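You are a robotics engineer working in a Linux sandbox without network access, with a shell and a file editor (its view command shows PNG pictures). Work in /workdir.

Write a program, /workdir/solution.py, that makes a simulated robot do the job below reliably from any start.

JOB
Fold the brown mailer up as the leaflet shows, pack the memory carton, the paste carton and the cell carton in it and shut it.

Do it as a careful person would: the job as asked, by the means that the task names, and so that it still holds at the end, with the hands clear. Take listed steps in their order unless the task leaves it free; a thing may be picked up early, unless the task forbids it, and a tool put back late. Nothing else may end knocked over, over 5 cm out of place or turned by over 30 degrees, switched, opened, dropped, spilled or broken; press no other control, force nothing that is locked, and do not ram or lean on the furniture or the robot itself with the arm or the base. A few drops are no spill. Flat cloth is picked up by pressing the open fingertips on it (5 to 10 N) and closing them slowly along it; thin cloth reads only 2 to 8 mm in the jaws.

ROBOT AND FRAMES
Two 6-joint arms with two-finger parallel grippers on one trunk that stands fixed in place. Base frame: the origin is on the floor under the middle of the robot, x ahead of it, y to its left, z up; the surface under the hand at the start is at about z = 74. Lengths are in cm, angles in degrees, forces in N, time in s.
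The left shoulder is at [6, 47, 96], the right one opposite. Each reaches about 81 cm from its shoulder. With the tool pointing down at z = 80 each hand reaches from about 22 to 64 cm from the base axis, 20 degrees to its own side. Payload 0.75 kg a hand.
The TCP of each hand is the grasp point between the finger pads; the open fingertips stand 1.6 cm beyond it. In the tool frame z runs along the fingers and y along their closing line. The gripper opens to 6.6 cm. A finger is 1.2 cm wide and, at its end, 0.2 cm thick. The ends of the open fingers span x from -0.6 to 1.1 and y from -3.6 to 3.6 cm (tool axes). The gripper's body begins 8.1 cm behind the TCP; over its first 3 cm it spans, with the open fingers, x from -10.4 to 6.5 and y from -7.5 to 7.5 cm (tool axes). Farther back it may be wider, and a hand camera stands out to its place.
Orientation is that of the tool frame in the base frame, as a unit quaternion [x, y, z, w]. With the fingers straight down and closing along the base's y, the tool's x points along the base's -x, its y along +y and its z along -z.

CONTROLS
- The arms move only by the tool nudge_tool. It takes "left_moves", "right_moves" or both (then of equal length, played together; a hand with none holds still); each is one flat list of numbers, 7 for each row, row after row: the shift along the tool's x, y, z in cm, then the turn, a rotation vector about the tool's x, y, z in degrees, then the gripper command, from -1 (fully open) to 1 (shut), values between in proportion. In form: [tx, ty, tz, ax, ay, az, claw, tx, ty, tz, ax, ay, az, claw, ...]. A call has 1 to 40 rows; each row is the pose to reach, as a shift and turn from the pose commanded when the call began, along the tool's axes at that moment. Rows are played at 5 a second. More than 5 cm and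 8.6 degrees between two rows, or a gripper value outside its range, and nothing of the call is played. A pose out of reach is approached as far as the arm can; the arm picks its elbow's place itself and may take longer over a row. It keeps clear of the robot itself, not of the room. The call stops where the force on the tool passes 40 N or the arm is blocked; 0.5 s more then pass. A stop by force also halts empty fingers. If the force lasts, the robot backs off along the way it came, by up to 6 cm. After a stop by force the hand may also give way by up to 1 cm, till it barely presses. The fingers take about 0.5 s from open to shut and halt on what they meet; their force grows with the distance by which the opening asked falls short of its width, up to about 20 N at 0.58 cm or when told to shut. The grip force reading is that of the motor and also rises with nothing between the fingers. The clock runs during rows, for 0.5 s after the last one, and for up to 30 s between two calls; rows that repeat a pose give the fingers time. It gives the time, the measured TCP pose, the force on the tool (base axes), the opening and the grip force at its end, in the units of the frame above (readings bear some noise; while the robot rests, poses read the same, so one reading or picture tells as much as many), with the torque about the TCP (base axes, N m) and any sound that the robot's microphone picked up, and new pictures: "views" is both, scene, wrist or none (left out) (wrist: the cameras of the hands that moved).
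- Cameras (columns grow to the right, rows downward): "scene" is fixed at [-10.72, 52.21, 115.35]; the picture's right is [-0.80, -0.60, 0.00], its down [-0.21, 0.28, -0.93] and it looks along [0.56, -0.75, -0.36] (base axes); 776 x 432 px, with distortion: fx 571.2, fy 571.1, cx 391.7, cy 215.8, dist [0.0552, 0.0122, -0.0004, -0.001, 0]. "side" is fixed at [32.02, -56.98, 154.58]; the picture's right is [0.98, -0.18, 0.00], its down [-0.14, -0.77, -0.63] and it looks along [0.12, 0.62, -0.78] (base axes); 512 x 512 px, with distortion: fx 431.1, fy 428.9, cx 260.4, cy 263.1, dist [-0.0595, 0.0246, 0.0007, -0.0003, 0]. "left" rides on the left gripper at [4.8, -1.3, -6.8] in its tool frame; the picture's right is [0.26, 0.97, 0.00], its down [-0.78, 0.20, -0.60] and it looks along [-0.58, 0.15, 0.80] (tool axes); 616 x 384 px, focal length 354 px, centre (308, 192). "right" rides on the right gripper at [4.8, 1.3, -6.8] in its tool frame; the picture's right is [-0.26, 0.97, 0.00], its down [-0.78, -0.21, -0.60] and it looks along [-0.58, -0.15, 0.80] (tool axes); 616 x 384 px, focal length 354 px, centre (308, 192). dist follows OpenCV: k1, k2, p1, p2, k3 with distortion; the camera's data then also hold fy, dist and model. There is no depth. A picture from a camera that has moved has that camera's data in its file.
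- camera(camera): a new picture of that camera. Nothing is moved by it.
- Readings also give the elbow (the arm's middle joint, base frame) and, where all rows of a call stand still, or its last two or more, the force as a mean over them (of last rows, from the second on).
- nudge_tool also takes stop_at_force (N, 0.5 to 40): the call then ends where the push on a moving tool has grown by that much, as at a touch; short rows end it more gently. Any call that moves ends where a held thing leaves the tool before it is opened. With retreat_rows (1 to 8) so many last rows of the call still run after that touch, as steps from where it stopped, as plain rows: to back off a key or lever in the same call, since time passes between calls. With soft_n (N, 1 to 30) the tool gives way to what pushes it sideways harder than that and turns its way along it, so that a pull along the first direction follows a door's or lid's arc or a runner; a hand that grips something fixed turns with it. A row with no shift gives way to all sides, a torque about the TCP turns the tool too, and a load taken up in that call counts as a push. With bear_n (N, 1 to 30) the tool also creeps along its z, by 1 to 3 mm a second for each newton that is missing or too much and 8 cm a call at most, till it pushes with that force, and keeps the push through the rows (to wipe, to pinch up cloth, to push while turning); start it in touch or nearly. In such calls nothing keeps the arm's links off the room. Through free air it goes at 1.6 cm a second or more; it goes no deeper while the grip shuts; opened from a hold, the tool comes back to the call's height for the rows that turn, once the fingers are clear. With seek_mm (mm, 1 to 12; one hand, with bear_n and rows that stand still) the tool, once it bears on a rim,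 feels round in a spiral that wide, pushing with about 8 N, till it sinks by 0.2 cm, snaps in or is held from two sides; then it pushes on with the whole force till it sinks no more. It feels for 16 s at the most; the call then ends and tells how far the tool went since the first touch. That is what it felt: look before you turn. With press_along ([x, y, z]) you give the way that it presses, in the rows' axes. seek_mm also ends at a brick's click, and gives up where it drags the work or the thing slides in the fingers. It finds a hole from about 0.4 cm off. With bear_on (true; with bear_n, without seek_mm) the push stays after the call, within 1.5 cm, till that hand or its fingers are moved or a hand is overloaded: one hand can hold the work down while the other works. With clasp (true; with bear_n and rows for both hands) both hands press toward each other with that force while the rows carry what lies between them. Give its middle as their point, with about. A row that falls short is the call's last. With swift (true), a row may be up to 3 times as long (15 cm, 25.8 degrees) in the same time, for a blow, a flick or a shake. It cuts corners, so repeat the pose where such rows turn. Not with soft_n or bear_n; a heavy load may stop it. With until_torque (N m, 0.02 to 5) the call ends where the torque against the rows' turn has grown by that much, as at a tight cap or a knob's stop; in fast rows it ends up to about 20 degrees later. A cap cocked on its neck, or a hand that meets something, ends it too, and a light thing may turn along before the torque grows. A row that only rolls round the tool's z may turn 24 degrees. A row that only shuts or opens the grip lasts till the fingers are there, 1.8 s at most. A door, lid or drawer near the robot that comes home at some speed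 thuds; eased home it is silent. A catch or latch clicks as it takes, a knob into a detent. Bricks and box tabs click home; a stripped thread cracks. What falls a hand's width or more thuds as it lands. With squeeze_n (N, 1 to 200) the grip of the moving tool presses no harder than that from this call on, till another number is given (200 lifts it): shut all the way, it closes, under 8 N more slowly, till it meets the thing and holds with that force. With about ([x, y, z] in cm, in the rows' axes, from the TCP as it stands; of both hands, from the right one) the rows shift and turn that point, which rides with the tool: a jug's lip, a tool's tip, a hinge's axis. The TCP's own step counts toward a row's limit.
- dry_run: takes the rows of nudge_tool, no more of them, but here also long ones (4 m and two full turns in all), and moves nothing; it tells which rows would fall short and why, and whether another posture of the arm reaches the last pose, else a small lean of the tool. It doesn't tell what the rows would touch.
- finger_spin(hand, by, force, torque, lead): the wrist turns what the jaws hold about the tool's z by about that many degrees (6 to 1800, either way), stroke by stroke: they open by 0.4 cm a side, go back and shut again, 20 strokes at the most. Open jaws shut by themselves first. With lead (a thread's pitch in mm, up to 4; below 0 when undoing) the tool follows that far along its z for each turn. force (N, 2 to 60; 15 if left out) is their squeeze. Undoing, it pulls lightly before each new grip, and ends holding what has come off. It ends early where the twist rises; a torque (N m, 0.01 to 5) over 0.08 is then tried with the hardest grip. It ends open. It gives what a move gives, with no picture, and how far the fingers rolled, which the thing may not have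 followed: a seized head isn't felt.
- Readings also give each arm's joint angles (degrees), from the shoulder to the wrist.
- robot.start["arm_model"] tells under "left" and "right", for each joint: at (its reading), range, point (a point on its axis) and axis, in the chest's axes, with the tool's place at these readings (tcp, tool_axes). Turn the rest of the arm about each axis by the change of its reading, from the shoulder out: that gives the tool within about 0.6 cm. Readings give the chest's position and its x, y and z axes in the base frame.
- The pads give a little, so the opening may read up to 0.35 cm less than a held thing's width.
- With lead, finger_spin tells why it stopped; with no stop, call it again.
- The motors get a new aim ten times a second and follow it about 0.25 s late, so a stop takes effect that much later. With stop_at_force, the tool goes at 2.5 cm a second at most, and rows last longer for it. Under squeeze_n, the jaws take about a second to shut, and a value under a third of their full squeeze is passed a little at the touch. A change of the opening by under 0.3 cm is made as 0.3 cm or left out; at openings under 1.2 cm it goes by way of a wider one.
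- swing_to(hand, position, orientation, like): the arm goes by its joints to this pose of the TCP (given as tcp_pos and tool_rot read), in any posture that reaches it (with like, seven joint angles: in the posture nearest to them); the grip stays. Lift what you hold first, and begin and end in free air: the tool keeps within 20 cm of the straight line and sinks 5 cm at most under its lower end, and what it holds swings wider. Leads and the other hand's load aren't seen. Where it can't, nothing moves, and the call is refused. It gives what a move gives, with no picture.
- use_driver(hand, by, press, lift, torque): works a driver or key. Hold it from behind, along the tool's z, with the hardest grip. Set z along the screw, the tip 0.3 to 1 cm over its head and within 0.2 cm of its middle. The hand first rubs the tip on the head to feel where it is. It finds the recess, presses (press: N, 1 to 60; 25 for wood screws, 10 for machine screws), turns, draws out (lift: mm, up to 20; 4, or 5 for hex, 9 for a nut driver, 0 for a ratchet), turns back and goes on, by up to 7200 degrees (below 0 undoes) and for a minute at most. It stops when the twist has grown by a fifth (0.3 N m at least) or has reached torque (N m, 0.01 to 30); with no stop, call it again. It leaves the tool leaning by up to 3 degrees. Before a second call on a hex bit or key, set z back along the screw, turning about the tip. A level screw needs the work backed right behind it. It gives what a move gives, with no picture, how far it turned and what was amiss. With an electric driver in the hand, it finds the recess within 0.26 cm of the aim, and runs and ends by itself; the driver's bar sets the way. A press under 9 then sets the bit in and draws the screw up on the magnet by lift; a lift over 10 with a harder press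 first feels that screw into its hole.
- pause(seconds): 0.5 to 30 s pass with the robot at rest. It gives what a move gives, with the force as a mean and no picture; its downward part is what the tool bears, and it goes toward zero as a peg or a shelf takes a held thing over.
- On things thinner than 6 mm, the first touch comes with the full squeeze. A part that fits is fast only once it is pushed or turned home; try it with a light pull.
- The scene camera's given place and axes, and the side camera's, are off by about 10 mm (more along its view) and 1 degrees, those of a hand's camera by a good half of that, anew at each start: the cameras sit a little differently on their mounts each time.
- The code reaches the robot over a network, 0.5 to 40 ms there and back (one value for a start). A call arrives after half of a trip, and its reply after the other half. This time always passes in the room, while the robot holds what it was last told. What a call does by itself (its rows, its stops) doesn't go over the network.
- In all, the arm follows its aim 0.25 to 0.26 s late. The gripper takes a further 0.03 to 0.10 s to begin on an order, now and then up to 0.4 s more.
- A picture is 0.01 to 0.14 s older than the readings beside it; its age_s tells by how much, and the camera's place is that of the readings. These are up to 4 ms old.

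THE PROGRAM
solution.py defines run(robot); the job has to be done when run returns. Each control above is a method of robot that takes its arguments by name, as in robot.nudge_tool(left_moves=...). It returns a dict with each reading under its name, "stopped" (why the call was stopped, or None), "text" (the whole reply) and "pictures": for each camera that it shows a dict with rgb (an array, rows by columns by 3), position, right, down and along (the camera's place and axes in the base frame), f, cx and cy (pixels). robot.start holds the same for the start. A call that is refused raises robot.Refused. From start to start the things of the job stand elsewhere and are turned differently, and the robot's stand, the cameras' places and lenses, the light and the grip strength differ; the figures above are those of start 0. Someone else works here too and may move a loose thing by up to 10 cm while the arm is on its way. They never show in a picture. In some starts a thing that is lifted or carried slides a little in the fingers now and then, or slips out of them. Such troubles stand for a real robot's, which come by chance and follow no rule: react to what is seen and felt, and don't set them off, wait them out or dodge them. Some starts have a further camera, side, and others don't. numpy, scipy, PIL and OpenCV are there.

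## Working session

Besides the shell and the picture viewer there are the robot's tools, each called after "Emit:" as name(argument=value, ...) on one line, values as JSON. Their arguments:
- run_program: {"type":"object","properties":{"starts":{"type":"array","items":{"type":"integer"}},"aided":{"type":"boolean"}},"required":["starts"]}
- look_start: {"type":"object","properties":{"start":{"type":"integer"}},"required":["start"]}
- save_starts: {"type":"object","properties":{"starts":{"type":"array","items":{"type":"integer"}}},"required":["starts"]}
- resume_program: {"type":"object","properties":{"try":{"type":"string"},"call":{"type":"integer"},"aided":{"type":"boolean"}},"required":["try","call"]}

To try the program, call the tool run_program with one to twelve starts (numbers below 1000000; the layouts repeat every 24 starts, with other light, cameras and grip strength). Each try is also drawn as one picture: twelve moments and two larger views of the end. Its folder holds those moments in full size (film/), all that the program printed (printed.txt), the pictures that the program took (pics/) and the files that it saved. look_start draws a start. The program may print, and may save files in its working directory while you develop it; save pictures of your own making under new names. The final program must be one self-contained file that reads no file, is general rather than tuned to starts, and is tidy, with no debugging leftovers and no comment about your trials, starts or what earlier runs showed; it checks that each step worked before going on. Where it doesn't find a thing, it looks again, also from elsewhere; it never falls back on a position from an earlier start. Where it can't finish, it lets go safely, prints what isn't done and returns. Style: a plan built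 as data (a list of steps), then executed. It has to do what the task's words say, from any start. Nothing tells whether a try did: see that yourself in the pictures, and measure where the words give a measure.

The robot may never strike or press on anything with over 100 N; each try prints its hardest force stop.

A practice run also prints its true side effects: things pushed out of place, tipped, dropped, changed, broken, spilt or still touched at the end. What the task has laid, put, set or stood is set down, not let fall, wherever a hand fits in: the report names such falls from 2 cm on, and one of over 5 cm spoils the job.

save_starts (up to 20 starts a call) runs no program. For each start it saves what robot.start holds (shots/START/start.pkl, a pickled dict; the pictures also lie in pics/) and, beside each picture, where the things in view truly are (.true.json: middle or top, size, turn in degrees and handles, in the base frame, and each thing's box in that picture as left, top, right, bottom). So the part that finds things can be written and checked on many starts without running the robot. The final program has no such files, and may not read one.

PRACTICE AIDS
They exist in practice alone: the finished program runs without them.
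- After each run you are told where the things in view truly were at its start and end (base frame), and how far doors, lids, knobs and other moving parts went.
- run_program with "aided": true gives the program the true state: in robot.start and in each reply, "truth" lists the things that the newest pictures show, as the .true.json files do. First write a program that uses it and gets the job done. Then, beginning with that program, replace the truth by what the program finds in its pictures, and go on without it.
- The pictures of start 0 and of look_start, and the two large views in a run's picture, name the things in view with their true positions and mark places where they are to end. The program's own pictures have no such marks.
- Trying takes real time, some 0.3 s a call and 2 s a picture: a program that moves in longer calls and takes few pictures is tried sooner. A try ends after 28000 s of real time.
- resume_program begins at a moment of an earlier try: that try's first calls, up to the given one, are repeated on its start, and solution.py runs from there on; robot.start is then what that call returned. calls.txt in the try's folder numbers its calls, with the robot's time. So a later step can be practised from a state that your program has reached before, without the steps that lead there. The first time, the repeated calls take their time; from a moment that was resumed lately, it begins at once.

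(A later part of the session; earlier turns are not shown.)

Emit:
run_program(starts=[96,97,99,101,103,106,107,109,111,116], aided=true)

```text
start 96: the program ran to its end; ended at 1176 s after 685 calls; force stops 0; side effects: none; picture: runs/067_start96/film.png
truly, at the start (base frame, cm): brown mailer middle [33.9, -15.0, 74.1], turned -105.0 degrees; memory carton middle [50.4, 12.8, 74.8], turned 21.0 degrees; brown mailer inside top [34.2, -15.1, 74.3], turned -105.0 degrees; paste carton middle [37.6, 14.4, 74.9], turned -171.0 degrees; cell carton middle [57.0, -0.1, 74.8], turned 2.0 degrees; brown mailer left inner wall middle [38.8, 3.2, 74.1], turned to -0.0 degrees (shut 90.0, open 0.0); brown mailer front wall middle [25.9, -12.8, 74.1], turned to 0.0 degrees (shut 90.0, open 0.0); brown mailer left wall top middle [37.9, -0.1, 74.1], turned to -0.0 degrees (shut 90.0, open 0.0); brown mailer back wall middle [41.9, -17.2, 74.1], turned to -0.0 degrees (shut 90.0, open 0.0); brown mailer left front ear middle [28.8, -2.5, 74.1], turned to -0.0 degrees (shut 90.0, open 0.0); brown mailer left outer wall middle [37.0, -3.4, 74.1], turned to -0.0 degrees (shut 90.0, open 0.0); brown mailer right outer wall middle [30.7, -26.6, 74.1], turned to -0.0 degrees (shut 90.0, open 0.0); brown mailer right front ear middle [23.2, -23.2, 74.1], turned to -0.0 degrees (shut 90.0, open 0.0); brown mailer left back ear middle [44.6, -6.8, 74.1], turned to 0.0 degrees (shut 90.0, open 0.0); brown mailer right back ear middle [38.9, -27.5, 74.1], turned to 0.0 degrees (shut 90.0, open 0.0); brown mailer right wall top middle [29.8, -29.9, 74.1], turned to -0.0 degrees (shut 90.0, open 0.0)
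truly, at the end (base frame, cm): brown mailer middle [60.3, -8.4, 74.1], turned -66.0 degrees; memory carton middle [59.7, -9.2, 75.1], turned 24.0 degrees; brown mailer inside top [60.6, -8.2, 74.3], turned -66.0 degrees; paste carton middle [61.8, -12.9, 75.2], turned -156.0 degrees; cell carton middle [56.1, -4.7, 75.1], turned 24.0 degrees; brown mailer tuck flap middle [61.3, -8.0, 92.5], turned to 13.7 degrees (shut 90.0, open 0.0); brown mailer right lid wing middle [64.7, -14.6, 84.6], turned to 96.0 degrees (shut 90.0, open 0.0); brown mailer lid middle [63.8, -6.9, 85.3], turned to 15.9 degrees (shut 90.0, open 0.0); brown mailer right wall top middle [63.7, -16.2, 80.5], turned to 80.2 degrees (shut 90.0, open 0.0); brown mailer front wall middle [55.6, -10.5, 77.3], turned to 90.2 degrees (shut 90.0, open 0.0); brown mailer right inner wall middle [63.6, -15.9, 77.5], turned to 99.1 degrees (shut 90.0, open 0.0); brown mailer right outer wall middle [63.8, -16.5, 77.3], turned to 89.6 degrees (shut 90.0, open 0.0); brown mailer left lid wing middle [58.8, -1.0, 84.6], turned to 97.9 degrees (shut 90.0, open 0.0); brown mailer left wall top middle [56.8, -0.6, 80.5], turned to 82.2 degrees (shut 90.0, open 0.0); brown mailer back wall middle [65.0, -6.3, 77.3], turned to 89.8 degrees (shut 90.0, open 0.0); brown mailer left inner wall middle [57.0, -1.0, 77.5], turned to 97.0 degrees (shut 90.0, open 0.0)
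truly, parts that move: brown mailer left inner wall turns from 90 (shut) to 0 (open) degrees: -0 at the start, -0.1 to 111.4 on the way, 97 at the end; brown mailer front wall turns from 90 (shut) to 0 (open) degrees: 0 at the start, 0 to 139.9 on the way, 90.2 at the end; brown mailer left wall top turns from 90 (shut) to 0 (open) degrees: -0 at the start, -0 to 98.2 on the way, 82.2 at the end; brown mailer back wall turns from 90 (shut) to 0 (open) degrees: -0 at the start, -0.1 to 92.7 on the way, 89.8 at the end; brown mailer left front ear turns from 90 (shut) to 0 (open) degrees: -0 at the start, -6.9 to 163.5 on the way, 89.5 at the end; brown mailer left outer wall turns from 90 (shut) to 0 (open) degrees: -0 at the start, -0.2 to 90.5 on the way, 89.6 at the end; brown mailer right outer wall turns from 90 (shut) to 0 (open) degrees: -0 at the start, -0 to 90.5 on the way, 89.6 at the end; brown mailer right front ear turns from 90 (shut) to 0 (open) degrees: -0 at the start, -7.8 to 159.8 on the way, 89.5 at the end
NOT DONE bend the tuck

start 97: the program ran to its end; ended at 162 s after 135 calls; force stops 0; side effects: none; picture: runs/067_start97/film.png
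truly, at the start (base frame, cm): brown mailer middle [43.4, -10.5, 74.1], turned -129.0 degrees; memory carton middle [35.7, 13.8, 74.8], turned 108.0 degrees; brown mailer inside top [43.7, -10.8, 74.3], turned -129.0 degrees; paste carton middle [42.3, 14.1, 74.9], turned -86.0 degrees; cell carton middle [62.2, 12.4, 74.8], turned -88.0 degrees; brown mailer right front ear middle [30.2, -13.7, 74.1], turned to -0.0 degrees (shut 90.0, open 0.0); brown mailer right outer wall middle [35.7, -19.8, 74.1], turned to -0.0 degrees (shut 90.0, open 0.0); brown mailer right wall top middle [33.5, -22.5, 74.1], turned to -0.0 degrees (shut 90.0, open 0.0); brown mailer front wall middle [37.0, -5.3, 74.1], turned to 0.0 degrees (shut 90.0, open 0.0); brown mailer right inner wall middle [31.4, -25.1, 74.1], turned to -0.0 degrees (shut 90.0, open 0.0); brown mailer right back ear middle [42.8, -24.0, 74.1], turned to 0.0 degrees (shut 90.0, open 0.0); brown mailer back wall middle [49.8, -15.8, 74.1], turned to -0.0 degrees (shut 90.0, open 0.0); brown mailer left front ear middle [43.9, 2.9, 74.1], turned to -0.0 degrees (shut 90.0, open 0.0); brown mailer left outer wall middle [51.0, -1.3, 74.1], turned to -0.0 degrees (shut 90.0, open 0.0); brown mailer right lid wing middle [49.7, -28.7, 74.1], turned to 0.0 degrees (shut 90.0, open 0.0); brown mailer lid middle [56.1, -21.0, 74.1], turned to -0.0 degrees (shut 90.0, open 0.0)
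truly, at the end (base frame, cm): brown mailer middle [43.4, -10.5, 74.1], turned -129.0 degrees; memory carton middle [35.2, 9.7, 74.8], turned 108.0 degrees; brown mailer inside top [43.7, -10.8, 74.3], turned -129.0 degrees; paste carton middle [44.2, 13.8, 74.9], turned -85.0 degrees; cell carton middle [57.3, 15.4, 74.8], turned -88.0 degrees; brown mailer right inner wall middle [31.4, -25.1, 74.1], turned to -0.0 degrees (shut 90.0, open 0.0); brown mailer right back ear middle [42.8, -24.0, 74.1], turned to 0.0 degrees (shut 90.0, open 0.0); brown mailer right wall top middle [33.5, -22.5, 74.1], turned to -0.0 degrees (shut 90.0, open 0.0); brown mailer right outer wall middle [35.7, -19.8, 74.1], turned to -0.0 degrees (shut 90.0, open 0.0); brown mailer left front ear middle [43.9, 2.9, 74.1], turned to -0.0 degrees (shut 90.0, open 0.0); brown mailer right lid wing middle [49.7, -28.7, 74.1], turned to 0.0 degrees (shut 90.0, open 0.0); brown mailer front wall middle [37.0, -5.3, 74.1], turned to 0.0 degrees (shut 90.0, open 0.0); brown mailer right front ear middle [30.2, -13.7, 74.1], turned to -0.0 degrees (shut 90.0, open 0.0); brown mailer left wall top middle [53.2, 1.4, 74.1], turned to -0.0 degrees (shut 90.0, open 0.0); brown mailer left outer wall middle [51.0, -1.3, 74.1], turned to -0.0 degrees (shut 90.0, open 0.0); brown mailer left inner wall middle [55.3, 4.1, 74.1], turned to -0.0 degrees (shut 90.0, open 0.0)
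truly, parts that move: brown mailer right front ear turns from 90 (shut) to 0 (open) degrees: -0 at the start, -0 to -0 on the way, -0 at the end; brown mailer right outer wall turns from 90 (shut) to 0 (open) degrees: -0 at the start, -0 to -0 on the way, -0 at the end; brown mailer right wall top turns from 90 (shut) to 0 (open) degrees: -0 at the start, -0 to -0 on the way, -0 at the end; brown mailer front wall turns from 90 (shut) to 0 (open) degrees: 0 at the start, 0 to 0 on the way, 0 at the end; brown mailer right inner wall turns from 90 (shut) to 0 (open) degrees: -0 at the start, -0 to -0 on the way, -0 at the end; brown mailer right back ear turns from 90 (shut) to 0 (open) degrees: 0 at the start, 0 to 0 on the way, 0 at the end; brown mailer back wall turns from 90 (shut) to 0 (open) degrees: -0 at the start, -0 to -0 on the way, -0 at the end; brown mailer left front ear turns from 90 (shut) to 0 (open) degrees: -0 at the start, -0 to -0 on the way, -0 at the end
NOT DONE move the cartons out of the way

start 99: the program ran to its end; ended at 1141 s after 660 calls; force stops 0; side effects: none; picture: runs/067_start99/film.png
truly, at the start (base frame, cm): brown mailer middle [41.8, -16.0, 74.1], turned 123.0 degrees; memory carton middle [35.2, 18.8, 74.8], turned -90.0 degrees; brown mailer inside top [41.4, -16.2, 74.3], turned 123.0 degrees; paste carton middle [58.5, 9.2, 74.9], turned -135.0 degrees; cell carton middle [46.0, 19.9, 74.8], turned -157.0 degrees; brown mailer back wall middle [34.8, -20.5, 74.1], turned to -0.0 degrees (shut 90.0, open 0.0); brown mailer right outer wall middle [35.3, -5.9, 74.1], turned to -0.0 degrees (shut 90.0, open 0.0); brown mailer right back ear middle [29.1, -11.4, 74.1], turned to 0.0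 degrees (shut 90.0, open 0.0); brown mailer front wall middle [48.7, -11.5, 74.1], turned to 0.0 degrees (shut 90.0, open 0.0); brown mailer right wall top middle [33.4, -3.0, 74.1], turned to -0.0 degrees (shut 90.0, open 0.0); brown mailer right front ear middle [42.8, -2.5, 74.1], turned to -0.0 degrees (shut 90.0, open 0.0); brown mailer left back ear middle [40.7, -29.5, 74.1], turned to 0.0 degrees (shut 90.0, open 0.0); brown mailer lid middle [27.9, -24.9, 74.1], turned to -0.0 degrees (shut 90.0, open 0.0); brown mailer left outer wall middle [48.2, -26.1, 74.1], turned to -0.0 degrees (shut 90.0, open 0.0); brown mailer right lid wing middle [22.5, -16.5, 74.1], turned to 0.0 degrees (shut 90.0, open 0.0); brown mailer left front ear middle [54.4, -20.6, 74.1], turned to -0.0 degrees (shut 90.0, open 0.0)
truly, at the end (base frame, cm): brown mailer middle [59.6, -7.5, 74.1], turned -67.0 degrees; memory carton middle [59.3, -8.9, 75.1], turned -157.0 degrees; brown mailer inside top [60.0, -7.3, 74.3], turned -67.0 degrees; paste carton middle [61.2, -12.1, 75.2], turned -156.0 degrees; cell carton middle [55.8, -4.2, 75.1], turned -152.0 degrees; brown mailer right lid wing middle [64.0, -13.7, 84.6], turned to 96.1 degrees (shut 90.0, open 0.0); brown mailer tuck flap middle [60.6, -7.1, 92.5], turned to 15.0 degrees (shut 90.0, open 0.0); brown mailer lid middle [63.1, -6.0, 85.3], turned to 15.8 degrees (shut 90.0, open 0.0); brown mailer right wall top middle [62.9, -15.3, 80.5], turned to 80.4 degrees (shut 90.0, open 0.0); brown mailer front wall middle [54.9, -9.5, 77.3], turned to 90.2 degrees (shut 90.0, open 0.0); brown mailer right inner wall middle [62.8, -15.0, 77.5], turned to 98.8 degrees (shut 90.0, open 0.0); brown mailer right outer wall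 middle [63.1, -15.6, 77.3], turned to 89.6 degrees (shut 90.0, open 0.0); brown mailer left lid wing middle [58.3, -0.2, 84.6], turned to 101.8 degrees (shut 90.0, open 0.0); brown mailer back wall middle [64.4, -5.5, 77.3], turned to 89.7 degrees (shut 90.0, open 0.0); brown mailer left wall top middle [56.3, 0.4, 80.5], turned to 79.8 degrees (shut 90.0, open 0.0); brown mailer left inner wall middle [56.4, 0.0, 77.5], turned to 99.4 degrees (shut 90.0, open 0.0)
truly, parts that move: brown mailer back wall turns from 90 (shut) to 0 (open) degrees: -0 at the start, -0 to 92.7 on the way, 89.7 at the end; brown mailer right outer wall turns from 90 (shut) to 0 (open) degrees: -0 at the start, -0 to 90.4 on the way, 89.6 at the end; brown mailer right back ear turns from 90 (shut) to 0 (open) degrees: 0 at the start, -24 to 154.6 on the way, 89.5 at the end; brown mailer front wall turns from 90 (shut) to 0 (open) degrees: 0 at the start, 0 to 141.2 on the way, 90.2 at the end; brown mailer right wall top turns from 90 (shut) to 0 (open) degrees: -0 at the start, -0 to 98.2 on the way, 80.4 at the end; brown mailer right front ear turns from 90 (shut) to 0 (open) degrees: -0 at the start, -11.4 to 160.3 on the way, 89.5 at the end; brown mailer left back ear turns from 90 (shut) to 0 (open) degrees: 0 at the start, -23 to 152.3 on the way, 89.5 at the end; brown mailer lid turns from 90 (shut) to 0 (open) degrees: -0 at the start, -4.5 to 35.7 on the way, 15.8 at the end
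~~~~~~~~~~^^
  File "solution.py", line 658, in robot_mask
    mask, pose = np.zeros(self.pixels.shape[:2], np.uint8), self.pose()
                                                            ~~~~~~~~~^^
  File "solution.py", line 644, in pose
    tcp, tool = self.arm.true_pose(self.read)
                ~~~~~~~~~~~~~~~~~~^^^^^^^^^^^
  File "solution.py", line 243, in true_pose
    tcp, axes = forward(self.side, inverse(self.side, *read) + self.offset)
                                   ~~~~~~~~~~~~~~~~~~~~~~~~~~^~~~~~~~~~~~~
TypeError: unsupported operand type(s) for +: 'NoneType' and 'float'

start 101: the program ran to its end; ended at 1221 s after 671 calls; force stops 0; side effects: none; picture: runs/067_start101/film.png
truly, at the start (base frame, cm): brown mailer middle [40.8, -9.3, 74.1], turned -173.0 degrees; memory carton middle [60.7, 5.8, 74.8], turned -107.0 degrees; brown mailer inside top [40.8, -9.7, 74.3], turned -173.0 degrees; paste carton middle [38.6, 7.6, 74.9], turned -23.0 degrees; cell carton middle [47.5, 10.9, 74.8], turned -94.0 degrees; brown mailer back wall middle [41.8, -17.5, 74.1], turned to -0.0 degrees (shut 90.0, open 0.0); brown mailer right back ear middle [31.1, -18.7, 74.1], turned to 0.0 degrees (shut 90.0, open 0.0); brown mailer lid middle [42.8, -25.6, 74.1], turned to -0.0 degrees (shut 90.0, open 0.0); brown mailer right lid wing middle [32.8, -26.8, 74.1], turned to 0.0 degrees (shut 90.0, open 0.0); brown mailer right outer wall middle [28.9, -10.8, 74.1], turned to -0.0 degrees (shut 90.0, open 0.0); brown mailer right wall top middle [25.4, -11.2, 74.1], turned to -0.0 degrees (shut 90.0, open 0.0); brown mailer left back ear middle [52.4, -16.1, 74.1], turned to 0.0 degrees (shut 90.0, open 0.0); brown mailer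 left lid wing middle [52.7, -24.4, 74.1], turned to 0.0 degrees (shut 90.0, open 0.0); brown mailer tuck flap middle [43.7, -33.3, 74.1], turned to -0.0 degrees (shut 90.0, open 0.0); brown mailer front wall middle [39.8, -1.1, 74.1], turned to 0.0 degrees (shut 90.0, open 0.0); brown mailer right inner wall middle [22.0, -11.6, 74.1], turned to -0.0 degrees (shut 90.0, open 0.0)
truly, at the end (base frame, cm): brown mailer middle [55.5, -10.5, 74.1], turned -90.0 degrees; memory carton middle [54.6, -11.5, 75.1], turned 0.0 degrees; brown mailer inside top [55.9, -10.5, 74.3], turned -90.0 degrees; paste carton middle [55.0, -15.5, 75.2], turned 179.0 degrees; cell carton middle [53.1, -5.4, 75.1], turned 180.0 degrees; brown mailer right lid wing middle [56.7, -18.1, 84.4], turned to 93.3 degrees (shut 90.0, open 0.0); brown mailer right wall top middle [55.4, -19.0, 80.5], turned to 78.2 degrees (shut 90.0, open 0.0); brown mailer left lid wing middle [56.8, -3.3, 84.4], turned to 100.8 degrees (shut 90.0, open 0.0); brown mailer left wall top middle [55.5, -2.0, 80.5], turned to 78.9 degrees (shut 90.0, open 0.0); brown mailer right outer wall middle [55.4, -19.4, 77.3], turned to 89.7 degrees (shut 90.0, open 0.0); brown mailer right inner wall middle [55.4, -18.7, 77.5], turned to 101.0 degrees (shut 90.0, open 0.0); brown mailer left outer wall middle [55.5, -1.7, 77.3], turned to 89.7 degrees (shut 90.0, open 0.0); brown mailer tuck flap middle [55.7, -10.5, 92.1], turned to 16.0 degrees (shut 90.0, open 0.0); brown mailer left inner wall middle [55.5, -2.4, 77.5], turned to 100.3 degrees (shut 90.0, open 0.0); brown mailer front wall middle [50.3, -10.5, 77.3], turned to 89.5 degrees (shut 90.0, open 0.0); brown mailer lid middle [58.9, -10.5, 85.2], turned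 to 18.7 degrees (shut 90.0, open 0.0)
truly, parts that move: brown mailer back wall turns from 90 (shut) to 0 (open) degrees: -0 at the start, -0.1 to 92.7 on the way, 90.7 at the end; brown mailer right back ear turns from 90 (shut) to 0 (open) degrees: 0 at the start, -20.9 to 151.5 on the way, 89.4 at the end; brown mailer lid turns from 90 (shut) to 0 (open) degrees: -0 at the start, -5.1 to 36.7 on the way, 18.7 at the end; brown mailer right lid wing turns from 90 (shut) to 0 (open) degrees: 0 at the start, -0.1 to 157.5 on the way, 93.3 at the end; brown mailer right outer wall turns from 90 (shut) to 0 (open) degrees: -0 at the start, -0 to 90.4 on the way, 89.7 at the end; brown mailer right wall top turns from 90 (shut) to 0 (open) degrees: -0 at the start, -0 to 97.5 on the way, 78.2 at the end; brown mailer left back ear turns from 90 (shut) to 0 (open) degrees: 0 at the start, -19.7 to 155.2 on the way, 89.5 at the end; brown mailer left lid wing turns from 90 (shut) to 0 (open) degrees: 0 at the start, 0 to 170.7 on the way, 100.8 at the end
NOT DONE bend the tuck

start 103: the program ran to its end; ended at 1058 s after 552 calls; force stops 0; side effects: none; picture: runs/067_start103/film.png
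truly, at the start (base frame, cm): brown mailer middle [37.2, -32.1, 74.1], turned -80.0 degrees; memory carton middle [27.0, 2.5, 74.8], turned 147.0 degrees; brown mailer inside top [37.6, -32.0, 74.3], turned -80.0 degrees; paste carton middle [38.1, -2.0, 74.9], turned -87.0 degrees; cell carton middle [55.1, -9.4, 74.8], turned 73.0 degrees; brown mailer left inner wall middle [34.0, -13.5, 74.1], turned to -0.0 degrees (shut 90.0, open 0.0); brown mailer right outer wall middle [39.2, -43.9, 74.1], turned to -0.0 degrees (shut 90.0, open 0.0); brown mailer right front ear middle [31.0, -44.1, 74.1], turned to -0.0 degrees (shut 90.0, open 0.0); brown mailer right wall top middle [39.8, -47.3, 74.1], turned to -0.0 degrees (shut 90.0, open 0.0); brown mailer right inner wall middle [40.4, -50.7, 74.1], turned to -0.0 degrees (shut 90.0, open 0.0); brown mailer left wall top middle [34.6, -16.8, 74.1], turned to -0.0 degrees (shut 90.0, open 0.0); brown mailer right back ear middle [47.0, -41.3, 74.1], turned to 0.0 degrees (shut 90.0, open 0.0); brown mailer front wall middle [29.0, -33.5, 74.1], turned to 0.0 degrees (shut 90.0, open 0.0); brown mailer back wall middle [45.4, -30.7, 74.1], turned to -0.0 degrees (shut 90.0, open 0.0); brown mailer left outer wall middle [35.1, -20.2, 74.1], turned to -0.0 degrees (shut 90.0, open 0.0); brown mailer left back ear middle [43.4, -20.1, 74.1], turned to 0.0 degrees (shut 90.0, open 0.0)
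truly, at the end (base frame, cm): brown mailer right wall top middle [37.1, -20.6, 80.5], turned to 83.3 degrees (shut 90.0, open 0.0); brown mailer right outer wall middle [37.1, -21.0, 77.3], turned to 89.6 degrees (shut 90.0, open 0.0); brown mailer right inner wall middle [37.0, -20.3, 77.5], turned to 96.0 degrees (shut 90.0, open 0.0); brown mailer right lid wing middle [37.1, -19.6, 77.9], turned to 94.4 degrees (shut 90.0, open 0.0); brown mailer left wall top middle [34.3, -3.8, 80.5], turned to 81.1 degrees (shut 90.0, open 0.0); brown mailer left outer wall middle [34.3, -3.5, 77.3], turned to 89.6 degrees (shut 90.0, open 0.0); brown mailer left inner wall middle [34.4, -4.2, 77.5], turned to 98.1 degrees (shut 90.0, open 0.0); brown mailer left lid wing middle [34.7, -4.8, 77.9], turned to 95.3 degrees (shut 90.0, open 0.0); brown mailer lid middle [35.7, -12.2, 80.2], turned to 91.5 degrees (shut 90.0, open 0.0); brown mailer front wall middle [30.6, -13.1, 77.3], turned to 89.3 degrees (shut 90.0, open 0.0); brown mailer tuck flap middle [30.9, -13.0, 77.2], turned to 88.1 degrees (shut 90.0, open 0.0); brown mailer back wall middle [40.7, -11.4, 77.3], turned to 91.1 degrees (shut 90.0, open 0.0); leaflet middle [77.8, -14.1, 87.3], turned -70.0 degrees
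truly, parts that move: brown mailer left inner wall turns from 90 (shut) to 0 (open) degrees: -0 at the start, -0 to 114 on the way, 98.1 at the end; brown mailer right outer wall turns from 90 (shut) to 0 (open) degrees: -0 at the start, -0 to 90.4 on the way, 89.6 at the end; brown mailer right front ear turns from 90 (shut) to 0 (open) degrees: -0 at the start, -16.7 to 154.9 on the way, 89.5 at the end; brown mailer right wall top turns from 90 (shut) to 0 (open) degrees: -0 at the start, -0 to 96.4 on the way, 83.3 at the end; brown mailer right inner wall turns from 90 (shut) to 0 (open) degrees: -0 at the start, -0 to 114.5 on the way, 96 at the end; brown mailer left wall top turns from 90 (shut) to 0 (open) degrees: -0 at the start, -0 to 98.3 on the way, 81.1 at the end; brown mailer right back ear turns from 90 (shut) to 0 (open) degrees: 0 at the start, -18.3 to 151.4 on the way, 89.5 at the end; brown mailer front wall turns from 90 (shut) to 0 (open) degrees: 0 at the start, 0 to 143.4 on the way, 89.3 at the end
END

start 106: the program ran to its end; ended at 1304 s after 718 calls; force stops 0; side effects: none; picture: runs/067_start106/film.png
truly, at the start (base frame, cm): brown mailer middle [46.0, -24.5, 74.1], turned -164.0 degrees; memory carton middle [61.0, 12.3, 74.8], turned -118.0 degrees; brown mailer inside top [46.1, -24.9, 74.3], turned -164.0 degrees; paste carton middle [46.4, 11.6, 74.9], turned -71.0 degrees; cell carton middle [47.5, 1.3, 74.8], turned 152.0 degrees; brown mailer right outer wall middle [34.4, -27.9, 74.1], turned to -0.0 degrees (shut 90.0, open 0.0); brown mailer right front ear middle [33.3, -19.7, 74.1], turned to -0.0 degrees (shut 90.0, open 0.0); brown mailer right wall top middle [31.1, -28.9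, 74.1], turned to -0.0 degrees (shut 90.0, open 0.0); brown mailer front wall middle [43.6, -16.6, 74.1], turned to 0.0 degrees (shut 90.0, open 0.0); brown mailer right back ear middle [38.0, -35.4, 74.1], turned to 0.0 degrees (shut 90.0, open 0.0); brown mailer back wall middle [48.3, -32.5, 74.1], turned to -0.0 degrees (shut 90.0, open 0.0); brown mailer right inner wall middle [27.8, -29.8, 74.1], turned to -0.0 degrees (shut 90.0, open 0.0); brown mailer right lid wing middle [41.0, -43.1, 74.1], turned to 0.0 degrees (shut 90.0, open 0.0); brown mailer left outer wall middle [57.5, -21.1, 74.1], turned to -0.0 degrees (shut 90.0, open 0.0); brown mailer left front ear middle [54.0, -13.6, 74.1], turned to -0.0 degrees (shut 90.0, open 0.0); brown mailer lid middle [50.6, -40.3, 74.1], turned to -0.0 degrees (shut 90.0, open 0.0)
truly, at the end (base frame, cm): brown mailer middle [59.5, -10.5, 74.1], turned -91.0 degrees; memory carton middle [58.6, -11.3, 75.1], turned -1.0 degrees; brown mailer inside top [59.9, -10.5, 74.3], turned -91.0 degrees; paste carton middle [59.0, -15.3, 75.2], turned 179.0 degrees; cell carton middle [57.2, -6.0, 75.1], turned 179.0 degrees; brown mailer right wall top middle [59.4, -19.0, 80.5], turned to 80.5 degrees (shut 90.0, open 0.0); brown mailer right lid wing middle [60.9, -18.0, 84.5], turned to 96.6 degrees (shut 90.0, open 0.0); brown mailer left wall top middle [59.7, -2.0, 80.5], turned to 80.7 degrees (shut 90.0, open 0.0); brown mailer left lid wing middle [61.2, -3.2, 84.5], turned to 100.1 degrees (shut 90.0, open 0.0); brown mailer right outer wall middle [59.4, -19.4, 77.3], turned to 89.6 degrees (shut 90.0, open 0.0); brown mailer right inner wall middle [59.4, -18.6, 77.5], turned to 98.8 degrees (shut 90.0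, open 0.0); brown mailer left outer wall middle [59.7, -1.7, 77.3], turned to 89.6 degrees (shut 90.0, open 0.0); brown mailer left inner wall middle [59.7, -2.4, 77.5], turned to 98.5 degrees (shut 90.0, open 0.0); brown mailer tuck flap middle [60.5, -10.5, 92.5], turned to 8.9 degrees (shut 90.0, open 0.0); brown mailer front wall middle [54.4, -10.4, 77.3], turned to 89.5 degrees (shut 90.0, open 0.0); brown mailer lid middle [63.2, -10.6, 85.2], turned to 17.3 degrees (shut 90.0, open 0.0)
truly, parts that move: brown mailer right outer wall turns from 90 (shut) to 0 (open) degrees: -0 at the start, -0.1 to 90.5 on the way, 89.6 at the end; brown mailer right front ear turns from 90 (shut) to 0 (open) degrees: -0 at the start, -11.5 to 160.3 on the way, 89.5 at the end; brown mailer right wall top turns from 90 (shut) to 0 (open) degrees: -0 at the start, -0 to 97.9 on the way, 80.5 at the end; brown mailer front wall turns from 90 (shut) to 0 (open) degrees: 0 at the start, -2.3 to 141.3 on the way, 89.5 at the end; brown mailer right back ear turns from 90 (shut) to 0 (open) degrees: 0 at the start, -21.1 to 154.2 on the way, 89.4 at the end; brown mailer back wall turns from 90 (shut) to 0 (open) degrees: -0 at the start, -0.2 to 92.7 on the way, 90.3 at the end; brown mailer right inner wall turns from 90 (shut) to 0 (open) degrees: -0 at the start, -0 to 115.9 on the way, 98.8 at the end; brown mailer right lid wing turns from 90 (shut) to 0 (open) degrees: 0 at the start, 0 to 162.9 on the way, 96.6 at the end
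NOT DONE bend the tuck

start 107: the program ran to its end; ended at 1201 s after 666 calls; force stops 0; side effects: none; picture: runs/067_start107/film.png
truly, at the start (base frame, cm): brown mailer middle [45.0, -25.1, 74.1], turned -153.0 degrees; memory carton middle [25.7, -5.9, 74.8], turned 119.0 degrees; brown mailer inside top [45.2, -25.5, 74.3], turned -153.0 degrees; paste carton middle [36.5, 3.0, 74.9], turned -98.0 degrees; cell carton middle [48.9, -0.4, 74.8], turned 79.0 degrees; brown mailer right wall top middle [31.2, -32.1, 74.1], turned to -0.0 degrees (shut 90.0, open 0.0); brown mailer right outer wall middle [34.3, -30.5, 74.1], turned to -0.0 degrees (shut 90.0, open 0.0); brown mailer right inner wall middle [28.1, -33.6, 74.1], turned to -0.0 degrees (shut 90.0, open 0.0); brown mailer right back ear middle [39.1, -37.2, 74.1], turned to 0.0 degrees (shut 90.0, open 0.0); brown mailer right front ear middle [31.7, -22.6, 74.1], turned to -0.0 degrees (shut 90.0, open 0.0); brown mailer right lid wing middle [43.4, -44.3, 74.1], turned to 0.0 degrees (shut 90.0, open 0.0); brown mailer back wall middle [48.7, -32.5, 74.1], turned to -0.0 degrees (shut 90.0, open 0.0); brown mailer front wall middle [41.3, -17.7, 74.1], turned to 0.0 degrees (shut 90.0, open 0.0); brown mailer lid middle [52.4, -39.8, 74.1], turned to -0.0 degrees (shut 90.0, open 0.0); brown mailer left back ear middle [58.3, -27.6, 74.1], turned to 0.0 degrees (shut 90.0, open 0.0); brown mailer tuck flap middle [55.9, -46.7, 74.1], turned to -0.0 degrees (shut 90.0, open 0.0)
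truly, at the end (base frame, cm): brown mailer middle [53.7, -10.0, 74.1], turned -89.0 degrees; memory carton middle [53.5, -11.5, 75.1], turned 0.0 degrees; brown mailer inside top [54.1, -10.0, 74.3], turned -89.0 degrees; paste carton middle [53.3, -15.4, 75.2], turned 1.0 degrees; cell carton middle [52.0, -5.9, 75.1], turned -179.0 degrees; brown mailer right lid wing middle [55.0, -17.5, 84.3], turned to 94.4 degrees (shut 90.0, open 0.0); brown mailer left lid wing middle [54.8, -2.6, 84.3], turned to 98.6 degrees (shut 90.0, open 0.0); brown mailer right wall top middle [53.8, -18.5, 80.5], turned to 80.3 degrees (shut 90.0, open 0.0); brown mailer left wall top middle [53.6, -1.5, 80.5], turned to 79.5 degrees (shut 90.0, open 0.0); brown mailer right outer wall middle [53.8, -18.9, 77.3], turned to 89.6 degrees (shut 90.0, open 0.0); brown mailer right inner wall middle [53.8, -18.1, 77.5], turned to 98.9 degrees (shut 90.0, open 0.0); brown mailer left outer wall middle [53.6, -1.2, 77.3], turned to 89.6 degrees (shut 90.0, open 0.0); brown mailer left inner wall middle [53.6, -1.9, 77.5], turned to 99.8 degrees (shut 90.0, open 0.0); brown mailer tuck flap middle [53.5, -10.0, 92.0], turned to 18.0 degrees (shut 90.0, open 0.0); brown mailer front wall middle [48.6, -10.1, 77.3], turned to 89.8 degrees (shut 90.0, open 0.0); brown mailer lid middle [57.0, -10.0, 85.1], turned to 20.2 degrees (shut 90.0, open 0.0)
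truly, parts that move: brown mailer right wall top turns from 90 (shut) to 0 (open) degrees: -0 at the start, -0 to 97.2 on the way, 80.3 at the end; brown mailer right outer wall turns from 90 (shut) to 0 (open) degrees: -0 at the start, -0 to 90.4 on the way, 89.6 at the end; brown mailer right inner wall turns from 90 (shut) to 0 (open) degrees: -0 at the start, -0 to 112.8 on the way, 98.9 at the end; brown mailer right back ear turns from 90 (shut) to 0 (open) degrees: 0 at the start, -20.2 to 150.5 on the way, 89.5 at the end; brown mailer right front ear turns from 90 (shut) to 0 (open) degrees: -0 at the start, -12.3 to 157.9 on the way, 89.5 at the end; brown mailer right lid wing turns from 90 (shut) to 0 (open) degrees: 0 at the start, -0.5 to 159.4 on the way, 94.4 at the end; brown mailer back wall turns from 90 (shut) to 0 (open) degrees: -0 at the start, -0.1 to 92.7 on the way, 90.7 at the end; brown mailer front wall turns from 90 (shut) to 0 (open) degrees: 0 at the start, 0 to 141.5 on the way, 89.8 at the end
NOT DONE bend the tuck

start 109: the program ran to its end; ended at 1202 s after 690 calls; force stops 0; side effects: none; picture: runs/067_start109/film.png
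truly, at the start (base frame, cm): brown mailer middle [34.8, -31.0, 74.1], turned -99.0 degrees; memory carton middle [36.7, -1.4, 74.8], turned -50.0 degrees; brown mailer inside top [35.2, -31.1, 74.3], turned -99.0 degrees; paste carton middle [55.8, -3.4, 74.9], turned 89.0 degrees; cell carton middle [46.1, -6.4, 74.8], turned -87.0 degrees; brown mailer left inner wall middle [37.6, -12.3, 74.1], turned to -0.0 degrees (shut 90.0, open 0.0); brown mailer left wall top middle [37.1, -15.7, 74.1], turned to -0.0 degrees (shut 90.0, open 0.0); brown mailer left outer wall middle [36.6, -19.1, 74.1], turned to -0.0 degrees (shut 90.0, open 0.0); brown mailer left front ear middle [28.3, -19.1, 74.1], turned to -0.0 degrees (shut 90.0, open 0.0); brown mailer front wall middle [26.6, -29.8, 74.1], turned to 0.0 degrees (shut 90.0, open 0.0); brown mailer right outer wall middle [33.0, -42.9, 74.1], turned to -0.0 degrees (shut 90.0, open 0.0); brown mailer right front ear middle [25.1, -40.4, 74.1], turned to -0.0 degrees (shut 90.0, open 0.0); brown mailer back wall middle [43.0, -32.2, 74.1], turned to -0.0 degrees (shut 90.0, open 0.0); brown mailer left back ear middle [44.4, -21.6, 74.1], turned to 0.0 degrees (shut 90.0, open 0.0); brown mailer right back ear middle [41.2, -42.8, 74.1], turned to 0.0 degrees (shut 90.0, open 0.0); brown mailer right wall top middle [32.5, -46.3, 74.1], turned to -0.0 degrees (shut 90.0, open 0.0)
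truly, at the end (base frame, cm): brown mailer middle [62.1, -10.9, 74.1], turned -70.0 degrees; memory carton middle [61.8, -12.4, 75.1], turned 20.0 degrees; brown mailer inside top [62.5, -10.8, 74.3], turned -70.0 degrees; paste carton middle [63.7, -15.9, 75.2], turned 21.0 degrees; cell carton middle [58.4, -7.7, 75.1], turned 20.0 degrees; brown mailer right lid wing middle [66.1, -17.4, 84.5], turned to 96.5 degrees (shut 90.0, open 0.0); brown mailer tuck flap middle [63.1, -10.6, 92.5], turned to 5.9 degrees (shut 90.0, open 0.0); brown mailer lid middle [65.5, -9.7, 85.2], turned to 17.6 degrees (shut 90.0, open 0.0); brown mailer right wall top middle [65.1, -18.9, 80.5], turned to 81.9 degrees (shut 90.0, open 0.0); brown mailer front wall middle [57.2, -12.7, 77.3], turned to 89.3 degrees (shut 90.0, open 0.0); brown mailer right inner wall middle [64.9, -18.6, 77.5], turned to 97.4 degrees (shut 90.0, open 0.0); brown mailer right outer wall middle [65.2, -19.2, 77.3], turned to 89.6 degrees (shut 90.0, open 0.0); brown mailer left lid wing middle [61.0, -3.6, 84.5], turned to 99.9 degrees (shut 90.0, open 0.0); brown mailer left wall top middle [59.2, -2.9, 80.5], turned to 80.4 degrees (shut 90.0, open 0.0); brown mailer back wall middle [67.0, -9.2, 77.3], turned to 89.9 degrees (shut 90.0, open 0.0); brown mailer left front ear middle [56.4, -4.0, 77.2], turned to 89.5 degrees (shut 90.0, open 0.0)
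truly, parts that move: brown mailer left inner wall turns from 90 (shut) to 0 (open) degrees: -0 at the start, -0.3 to 113.4 on the way, 98.9 at the end; brown mailer left wall top turns from 90 (shut) to 0 (open) degrees: -0 at the start, -0.4 to 98.3 on the way, 80.4 at the end; brown mailer left outer wall turns from 90 (shut) to 0 (open) degrees: -0 at the start, -0.1 to 90.4 on the way, 89.6 at the end; brown mailer left front ear turns from 90 (shut) to 0 (open) degrees: -0 at the start, -12.5 to 165.1 on the way, 89.5 at the end; brown mailer front wall turns from 90 (shut) to 0 (open) degrees: 0 at the start, 0 to 142.5 on the way, 89.3 at the end; brown mailer right outer wall turns from 90 (shut) to 0 (open) degrees: -0 at the start, -0 to 90.4 on the way, 89.6 at the end; brown mailer right front ear turns from 90 (shut) to 0 (open) degrees: -0 at the start, -14.5 to 156.5 on the way, 89.5 at the end; brown mailer back wall turns from 90 (shut) to 0 (open) degrees: -0 at the start, -0 to 92.7 on the way, 89.9 at the end
NOT DONE bend the tuck

start 111: the program ran to its end; ended at 1171 s after 673 calls; force stops 1, the hardest at 40 N; side effects: none; picture: runs/067_start111/film.png
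truly, at the start (base frame, cm): brown mailer middle [41.4, -34.8, 74.1], turned -9.0 degrees; memory carton middle [55.9, -1.8, 74.8], turned -12.0 degrees; brown mailer inside top [41.5, -34.4, 74.3], turned -9.0 degrees; paste carton middle [37.5, 3.6, 74.9], turned -156.0 degrees; cell carton middle [25.9, -9.2, 74.8], turned -34.0 degrees; brown mailer left outer wall middle [29.6, -33.0, 74.1], turned to -0.0 degrees (shut 90.0, open 0.0); brown mailer left wall top middle [26.1, -32.5, 74.1], turned to -0.0 degrees (shut 90.0, open 0.0); brown mailer left front ear middle [29.6, -41.3, 74.1], turned to -0.0 degrees (shut 90.0, open 0.0); brown mailer left inner wall middle [22.8, -32.0, 74.1], turned to -0.0 degrees (shut 90.0, open 0.0); brown mailer left back ear middle [32.0, -25.1, 74.1], turned to 0.0 degrees (shut 90.0, open 0.0); brown mailer left lid wing middle [34.0, -17.1, 74.1], turned to 0.0 degrees (shut 90.0, open 0.0); brown mailer front wall middle [40.2, -43.0, 74.1], turned to 0.0 degrees (shut 90.0, open 0.0); brown mailer tuck flap middle [45.1, -10.9, 74.1], turned to -0.0 degrees (shut 90.0, open 0.0); brown mailer back wall middle [42.7, -26.6, 74.1], turned to -0.0 degrees (shut 90.0, open 0.0); brown mailer lid middle [43.9, -18.6, 74.1], turned to -0.0 degrees (shut 90.0, open 0.0); brown mailer right front ear middle [50.8, -44.5, 74.1], turned to -0.0 degrees (shut 90.0, open 0.0)
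truly, at the end (base frame, cm): brown mailer middle [61.1, -11.5, 74.1], turned -65.0 degrees; memory carton middle [60.7, -12.8, 75.1], turned -155.0 degrees; paste carton middle [62.6, -16.0, 75.2], turned -155.0 degrees; cell carton middle [57.1, -8.7, 75.1], turned -155.0 degrees; brown mailer right lid wing middle [65.7, -17.8, 84.6], turned to 92.8 degrees (shut 90.0, open 0.0); brown mailer tuck flap middle [62.3, -11.0, 92.6], turned to 6.9 degrees (shut 90.0, open 0.0); brown mailer right wall top middle [64.6, -19.3, 80.5], turned to 81.9 degrees (shut 90.0, open 0.0); brown mailer lid middle [64.5, -9.9, 85.3], turned to 15.6 degrees (shut 90.0, open 0.0); brown mailer front wall middle [56.4, -13.7, 77.3], turned to 90.1 degrees (shut 90.0, open 0.0); brown mailer right front ear middle [62.0, -20.5, 77.2], turned to 89.5 degrees (shut 90.0, open 0.0); brown mailer right inner wall middle [64.5, -18.9, 77.5], turned to 97.4 degrees (shut 90.0, open 0.0); brown mailer right outer wall middle [64.8, -19.6, 77.3], turned to 89.6 degrees (shut 90.0, open 0.0); brown mailer left lid wing middle [59.4, -4.2, 84.6], turned to 98.1 degrees (shut 90.0, open 0.0); brown mailer back wall middle [65.7, -9.4, 77.3], turned to 90.0 degrees (shut 90.0, open 0.0); brown mailer left wall top middle [57.5, -3.8, 80.5], turned to 84.4 degrees (shut 90.0, open 0.0); brown mailer left inner wall middle [57.7, -4.1, 77.5], turned to 95.0 degrees (shut 90.0, open 0.0)
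truly, parts that move: brown mailer left outer wall turns from 90 (shut) to 0 (open) degrees: -0 at the start, -0.1 to 90.4 on the way, 89.6 at the end; brown mailer left wall top turns from 90 (shut) to 0 (open) degrees: -0 at the start, -0 to 98.2 on the way, 84.4 at the end; brown mailer left front ear turns from 90 (shut) to 0 (open) degrees: -0 at the start, -10.9 to 169.3 on the way, 89.5 at the end; brown mailer left inner wall turns from 90 (shut) to 0 (open) degrees: -0 at the start, -0 to 112.3 on the way, 95 at the end; brown mailer left back ear turns from 90 (shut) to 0 (open) degrees: 0 at the start, -20.7 to 154.7 on the way, 89.4 at the end; brown mailer left lid wing turns from 90 (shut) to 0 (open) degrees: 0 at the start, 0 to 166.1 on the way, 98.1 at the end; brown mailer front wall turns from 90 (shut) to 0 (open) degrees: 0 at the start, 0 to 141.8 on the way, 90.1 at the end; brown mailer tuck flap turns from 90 (shut) to 0 (open) degrees: -0 at the start, -1.4 to 18.4 on the way, 6.9 at the end
NOT DONE bend the tuck

start 116: the program ran to its end; ended at 1174 s after 620 calls; force stops 0; side effects: none; picture: runs/067_start116/film.png
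truly, at the start (base frame, cm): brown mailer middle [34.5, -7.5, 74.1], turned -103.0 degrees; memory carton middle [42.7, 19.2, 74.8], turned -171.0 degrees; brown mailer inside top [34.9, -7.6, 74.3], turned -103.0 degrees; paste carton middle [67.5, 13.2, 74.9], turned 131.0 degrees; cell carton middle [48.7, 9.3, 74.8], turned 88.0 degrees; brown mailer right outer wall middle [31.9, -19.3, 74.1], turned to -0.0 degrees (shut 90.0, open 0.0); brown mailer right back ear middle [40.1, -19.8, 74.1], turned to 0.0 degrees (shut 90.0, open 0.0); brown mailer right front ear middle [24.2, -16.3, 74.1], turned to -0.0 degrees (shut 90.0, open 0.0); brown mailer right wall top middle [31.2, -22.7, 74.1], turned to -0.0 degrees (shut 90.0, open 0.0); brown mailer back wall middle [42.6, -9.3, 74.1], turned to -0.0 degrees (shut 90.0, open 0.0); brown mailer front wall middle [26.5, -5.7, 74.1], turned to 0.0 degrees (shut 90.0, open 0.0); brown mailer right inner wall middle [30.4, -26.0, 74.1], turned to -0.0 degrees (shut 90.0, open 0.0); brown mailer right lid wing middle [48.4, -20.9, 74.1], turned to 0.0 degrees (shut 90.0, open 0.0); brown mailer lid middle [50.6, -11.1, 74.1], turned to -0.0 degrees (shut 90.0, open 0.0); brown mailer left outer wall middle [37.1, 4.2, 74.1], turned to -0.0 degrees (shut 90.0, open 0.0); brown mailer left back ear middle [44.8, 1.2, 74.1], turned to 0.0 degrees (shut 90.0, open 0.0)
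truly, at the end (base frame, cm): brown mailer middle [60.4, -10.3, 74.1], turned -91.0 degrees; memory carton middle [59.5, -11.5, 75.1], turned 179.0 degrees; brown mailer inside top [60.8, -10.3, 74.3], turned -91.0 degrees; paste carton middle [59.8, -15.2, 75.2], turned 179.0 degrees; cell carton middle [58.1, -5.6, 75.1], turned 179.0 degrees; brown mailer right wall top middle [60.3, -18.8, 80.5], turned to 80.1 degrees (shut 90.0, open 0.0); brown mailer right lid wing middle [62.0, -17.7, 84.7], turned to 96.8 degrees (shut 90.0, open 0.0); washing basket middle [40.0, -54.0, 75.7], turned -90.0 degrees; brown mailer left wall top middle [60.6, -1.7, 80.5], turned to 81.7 degrees (shut 90.0, open 0.0); brown mailer left lid wing middle [62.2, -2.7, 84.7], turned to 91.7 degrees (shut 90.0, open 0.0); brown mailer right outer wall middle [60.3, -19.1, 77.3], turned to 89.6 degrees (shut 90.0, open 0.0); brown mailer right inner wall middle [60.3, -18.4, 77.5], turned to 99.1 degrees (shut 90.0, open 0.0); screen cloth middle [44.0, -56.5, 76.4], its own corners [[36.9, -47.5, 74.5], [35.0, -54.0, 74.5], [51.7, -60.8, 77.8], [50.2, -51.3, 76.7]], 29% lying open; brown mailer left outer wall middle [60.6, -1.4, 77.3], turned to 89.6 degrees (shut 90.0, open 0.0); brown mailer left inner wall middle [60.6, -2.1, 77.5], turned to 97.6 degrees (shut 90.0, open 0.0); brown mailer front wall middle [55.2, -10.2, 77.3], turned to 89.6 degrees (shut 90.0, open 0.0)
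truly, parts that move: brown mailer right outer wall turns from 90 (shut) to 0 (open) degrees: -0 at the start, -0 to 90.4 on the way, 89.6 at the end; brown mailer right back ear turns from 90 (shut) to 0 (open) degrees: 0 at the start, -19.8 to 152.3 on the way, 89.5 at the end; brown mailer right front ear turns from 90 (shut) to 0 (open) degrees: -0 at the start, -9.1 to 155.5 on the way, 89.5 at the end; brown mailer right wall top turns from 90 (shut) to 0 (open) degrees: -0 at the start, -0 to 95.3 on the way, 80.1 at the end; brown mailer back wall turns from 90 (shut) to 0 (open) degrees: -0 at the start, -0 to 92.7 on the way, 90.1 at the end; brown mailer front wall turns from 90 (shut) to 0 (open) degrees: 0 at the start, 0 to 140.3 on the way, 89.6 at the end; brown mailer right inner wall turns from 90 (shut) to 0 (open) degrees: -0 at the start, -0 to 111.8 on the way, 99.1 at the end; brown mailer right lid wing turns from 90 (shut) to 0 (open) degrees: 0 at the start, 0 to 163.4 on the way, 96.8 at the end
NOT DONE bend the tuck
```

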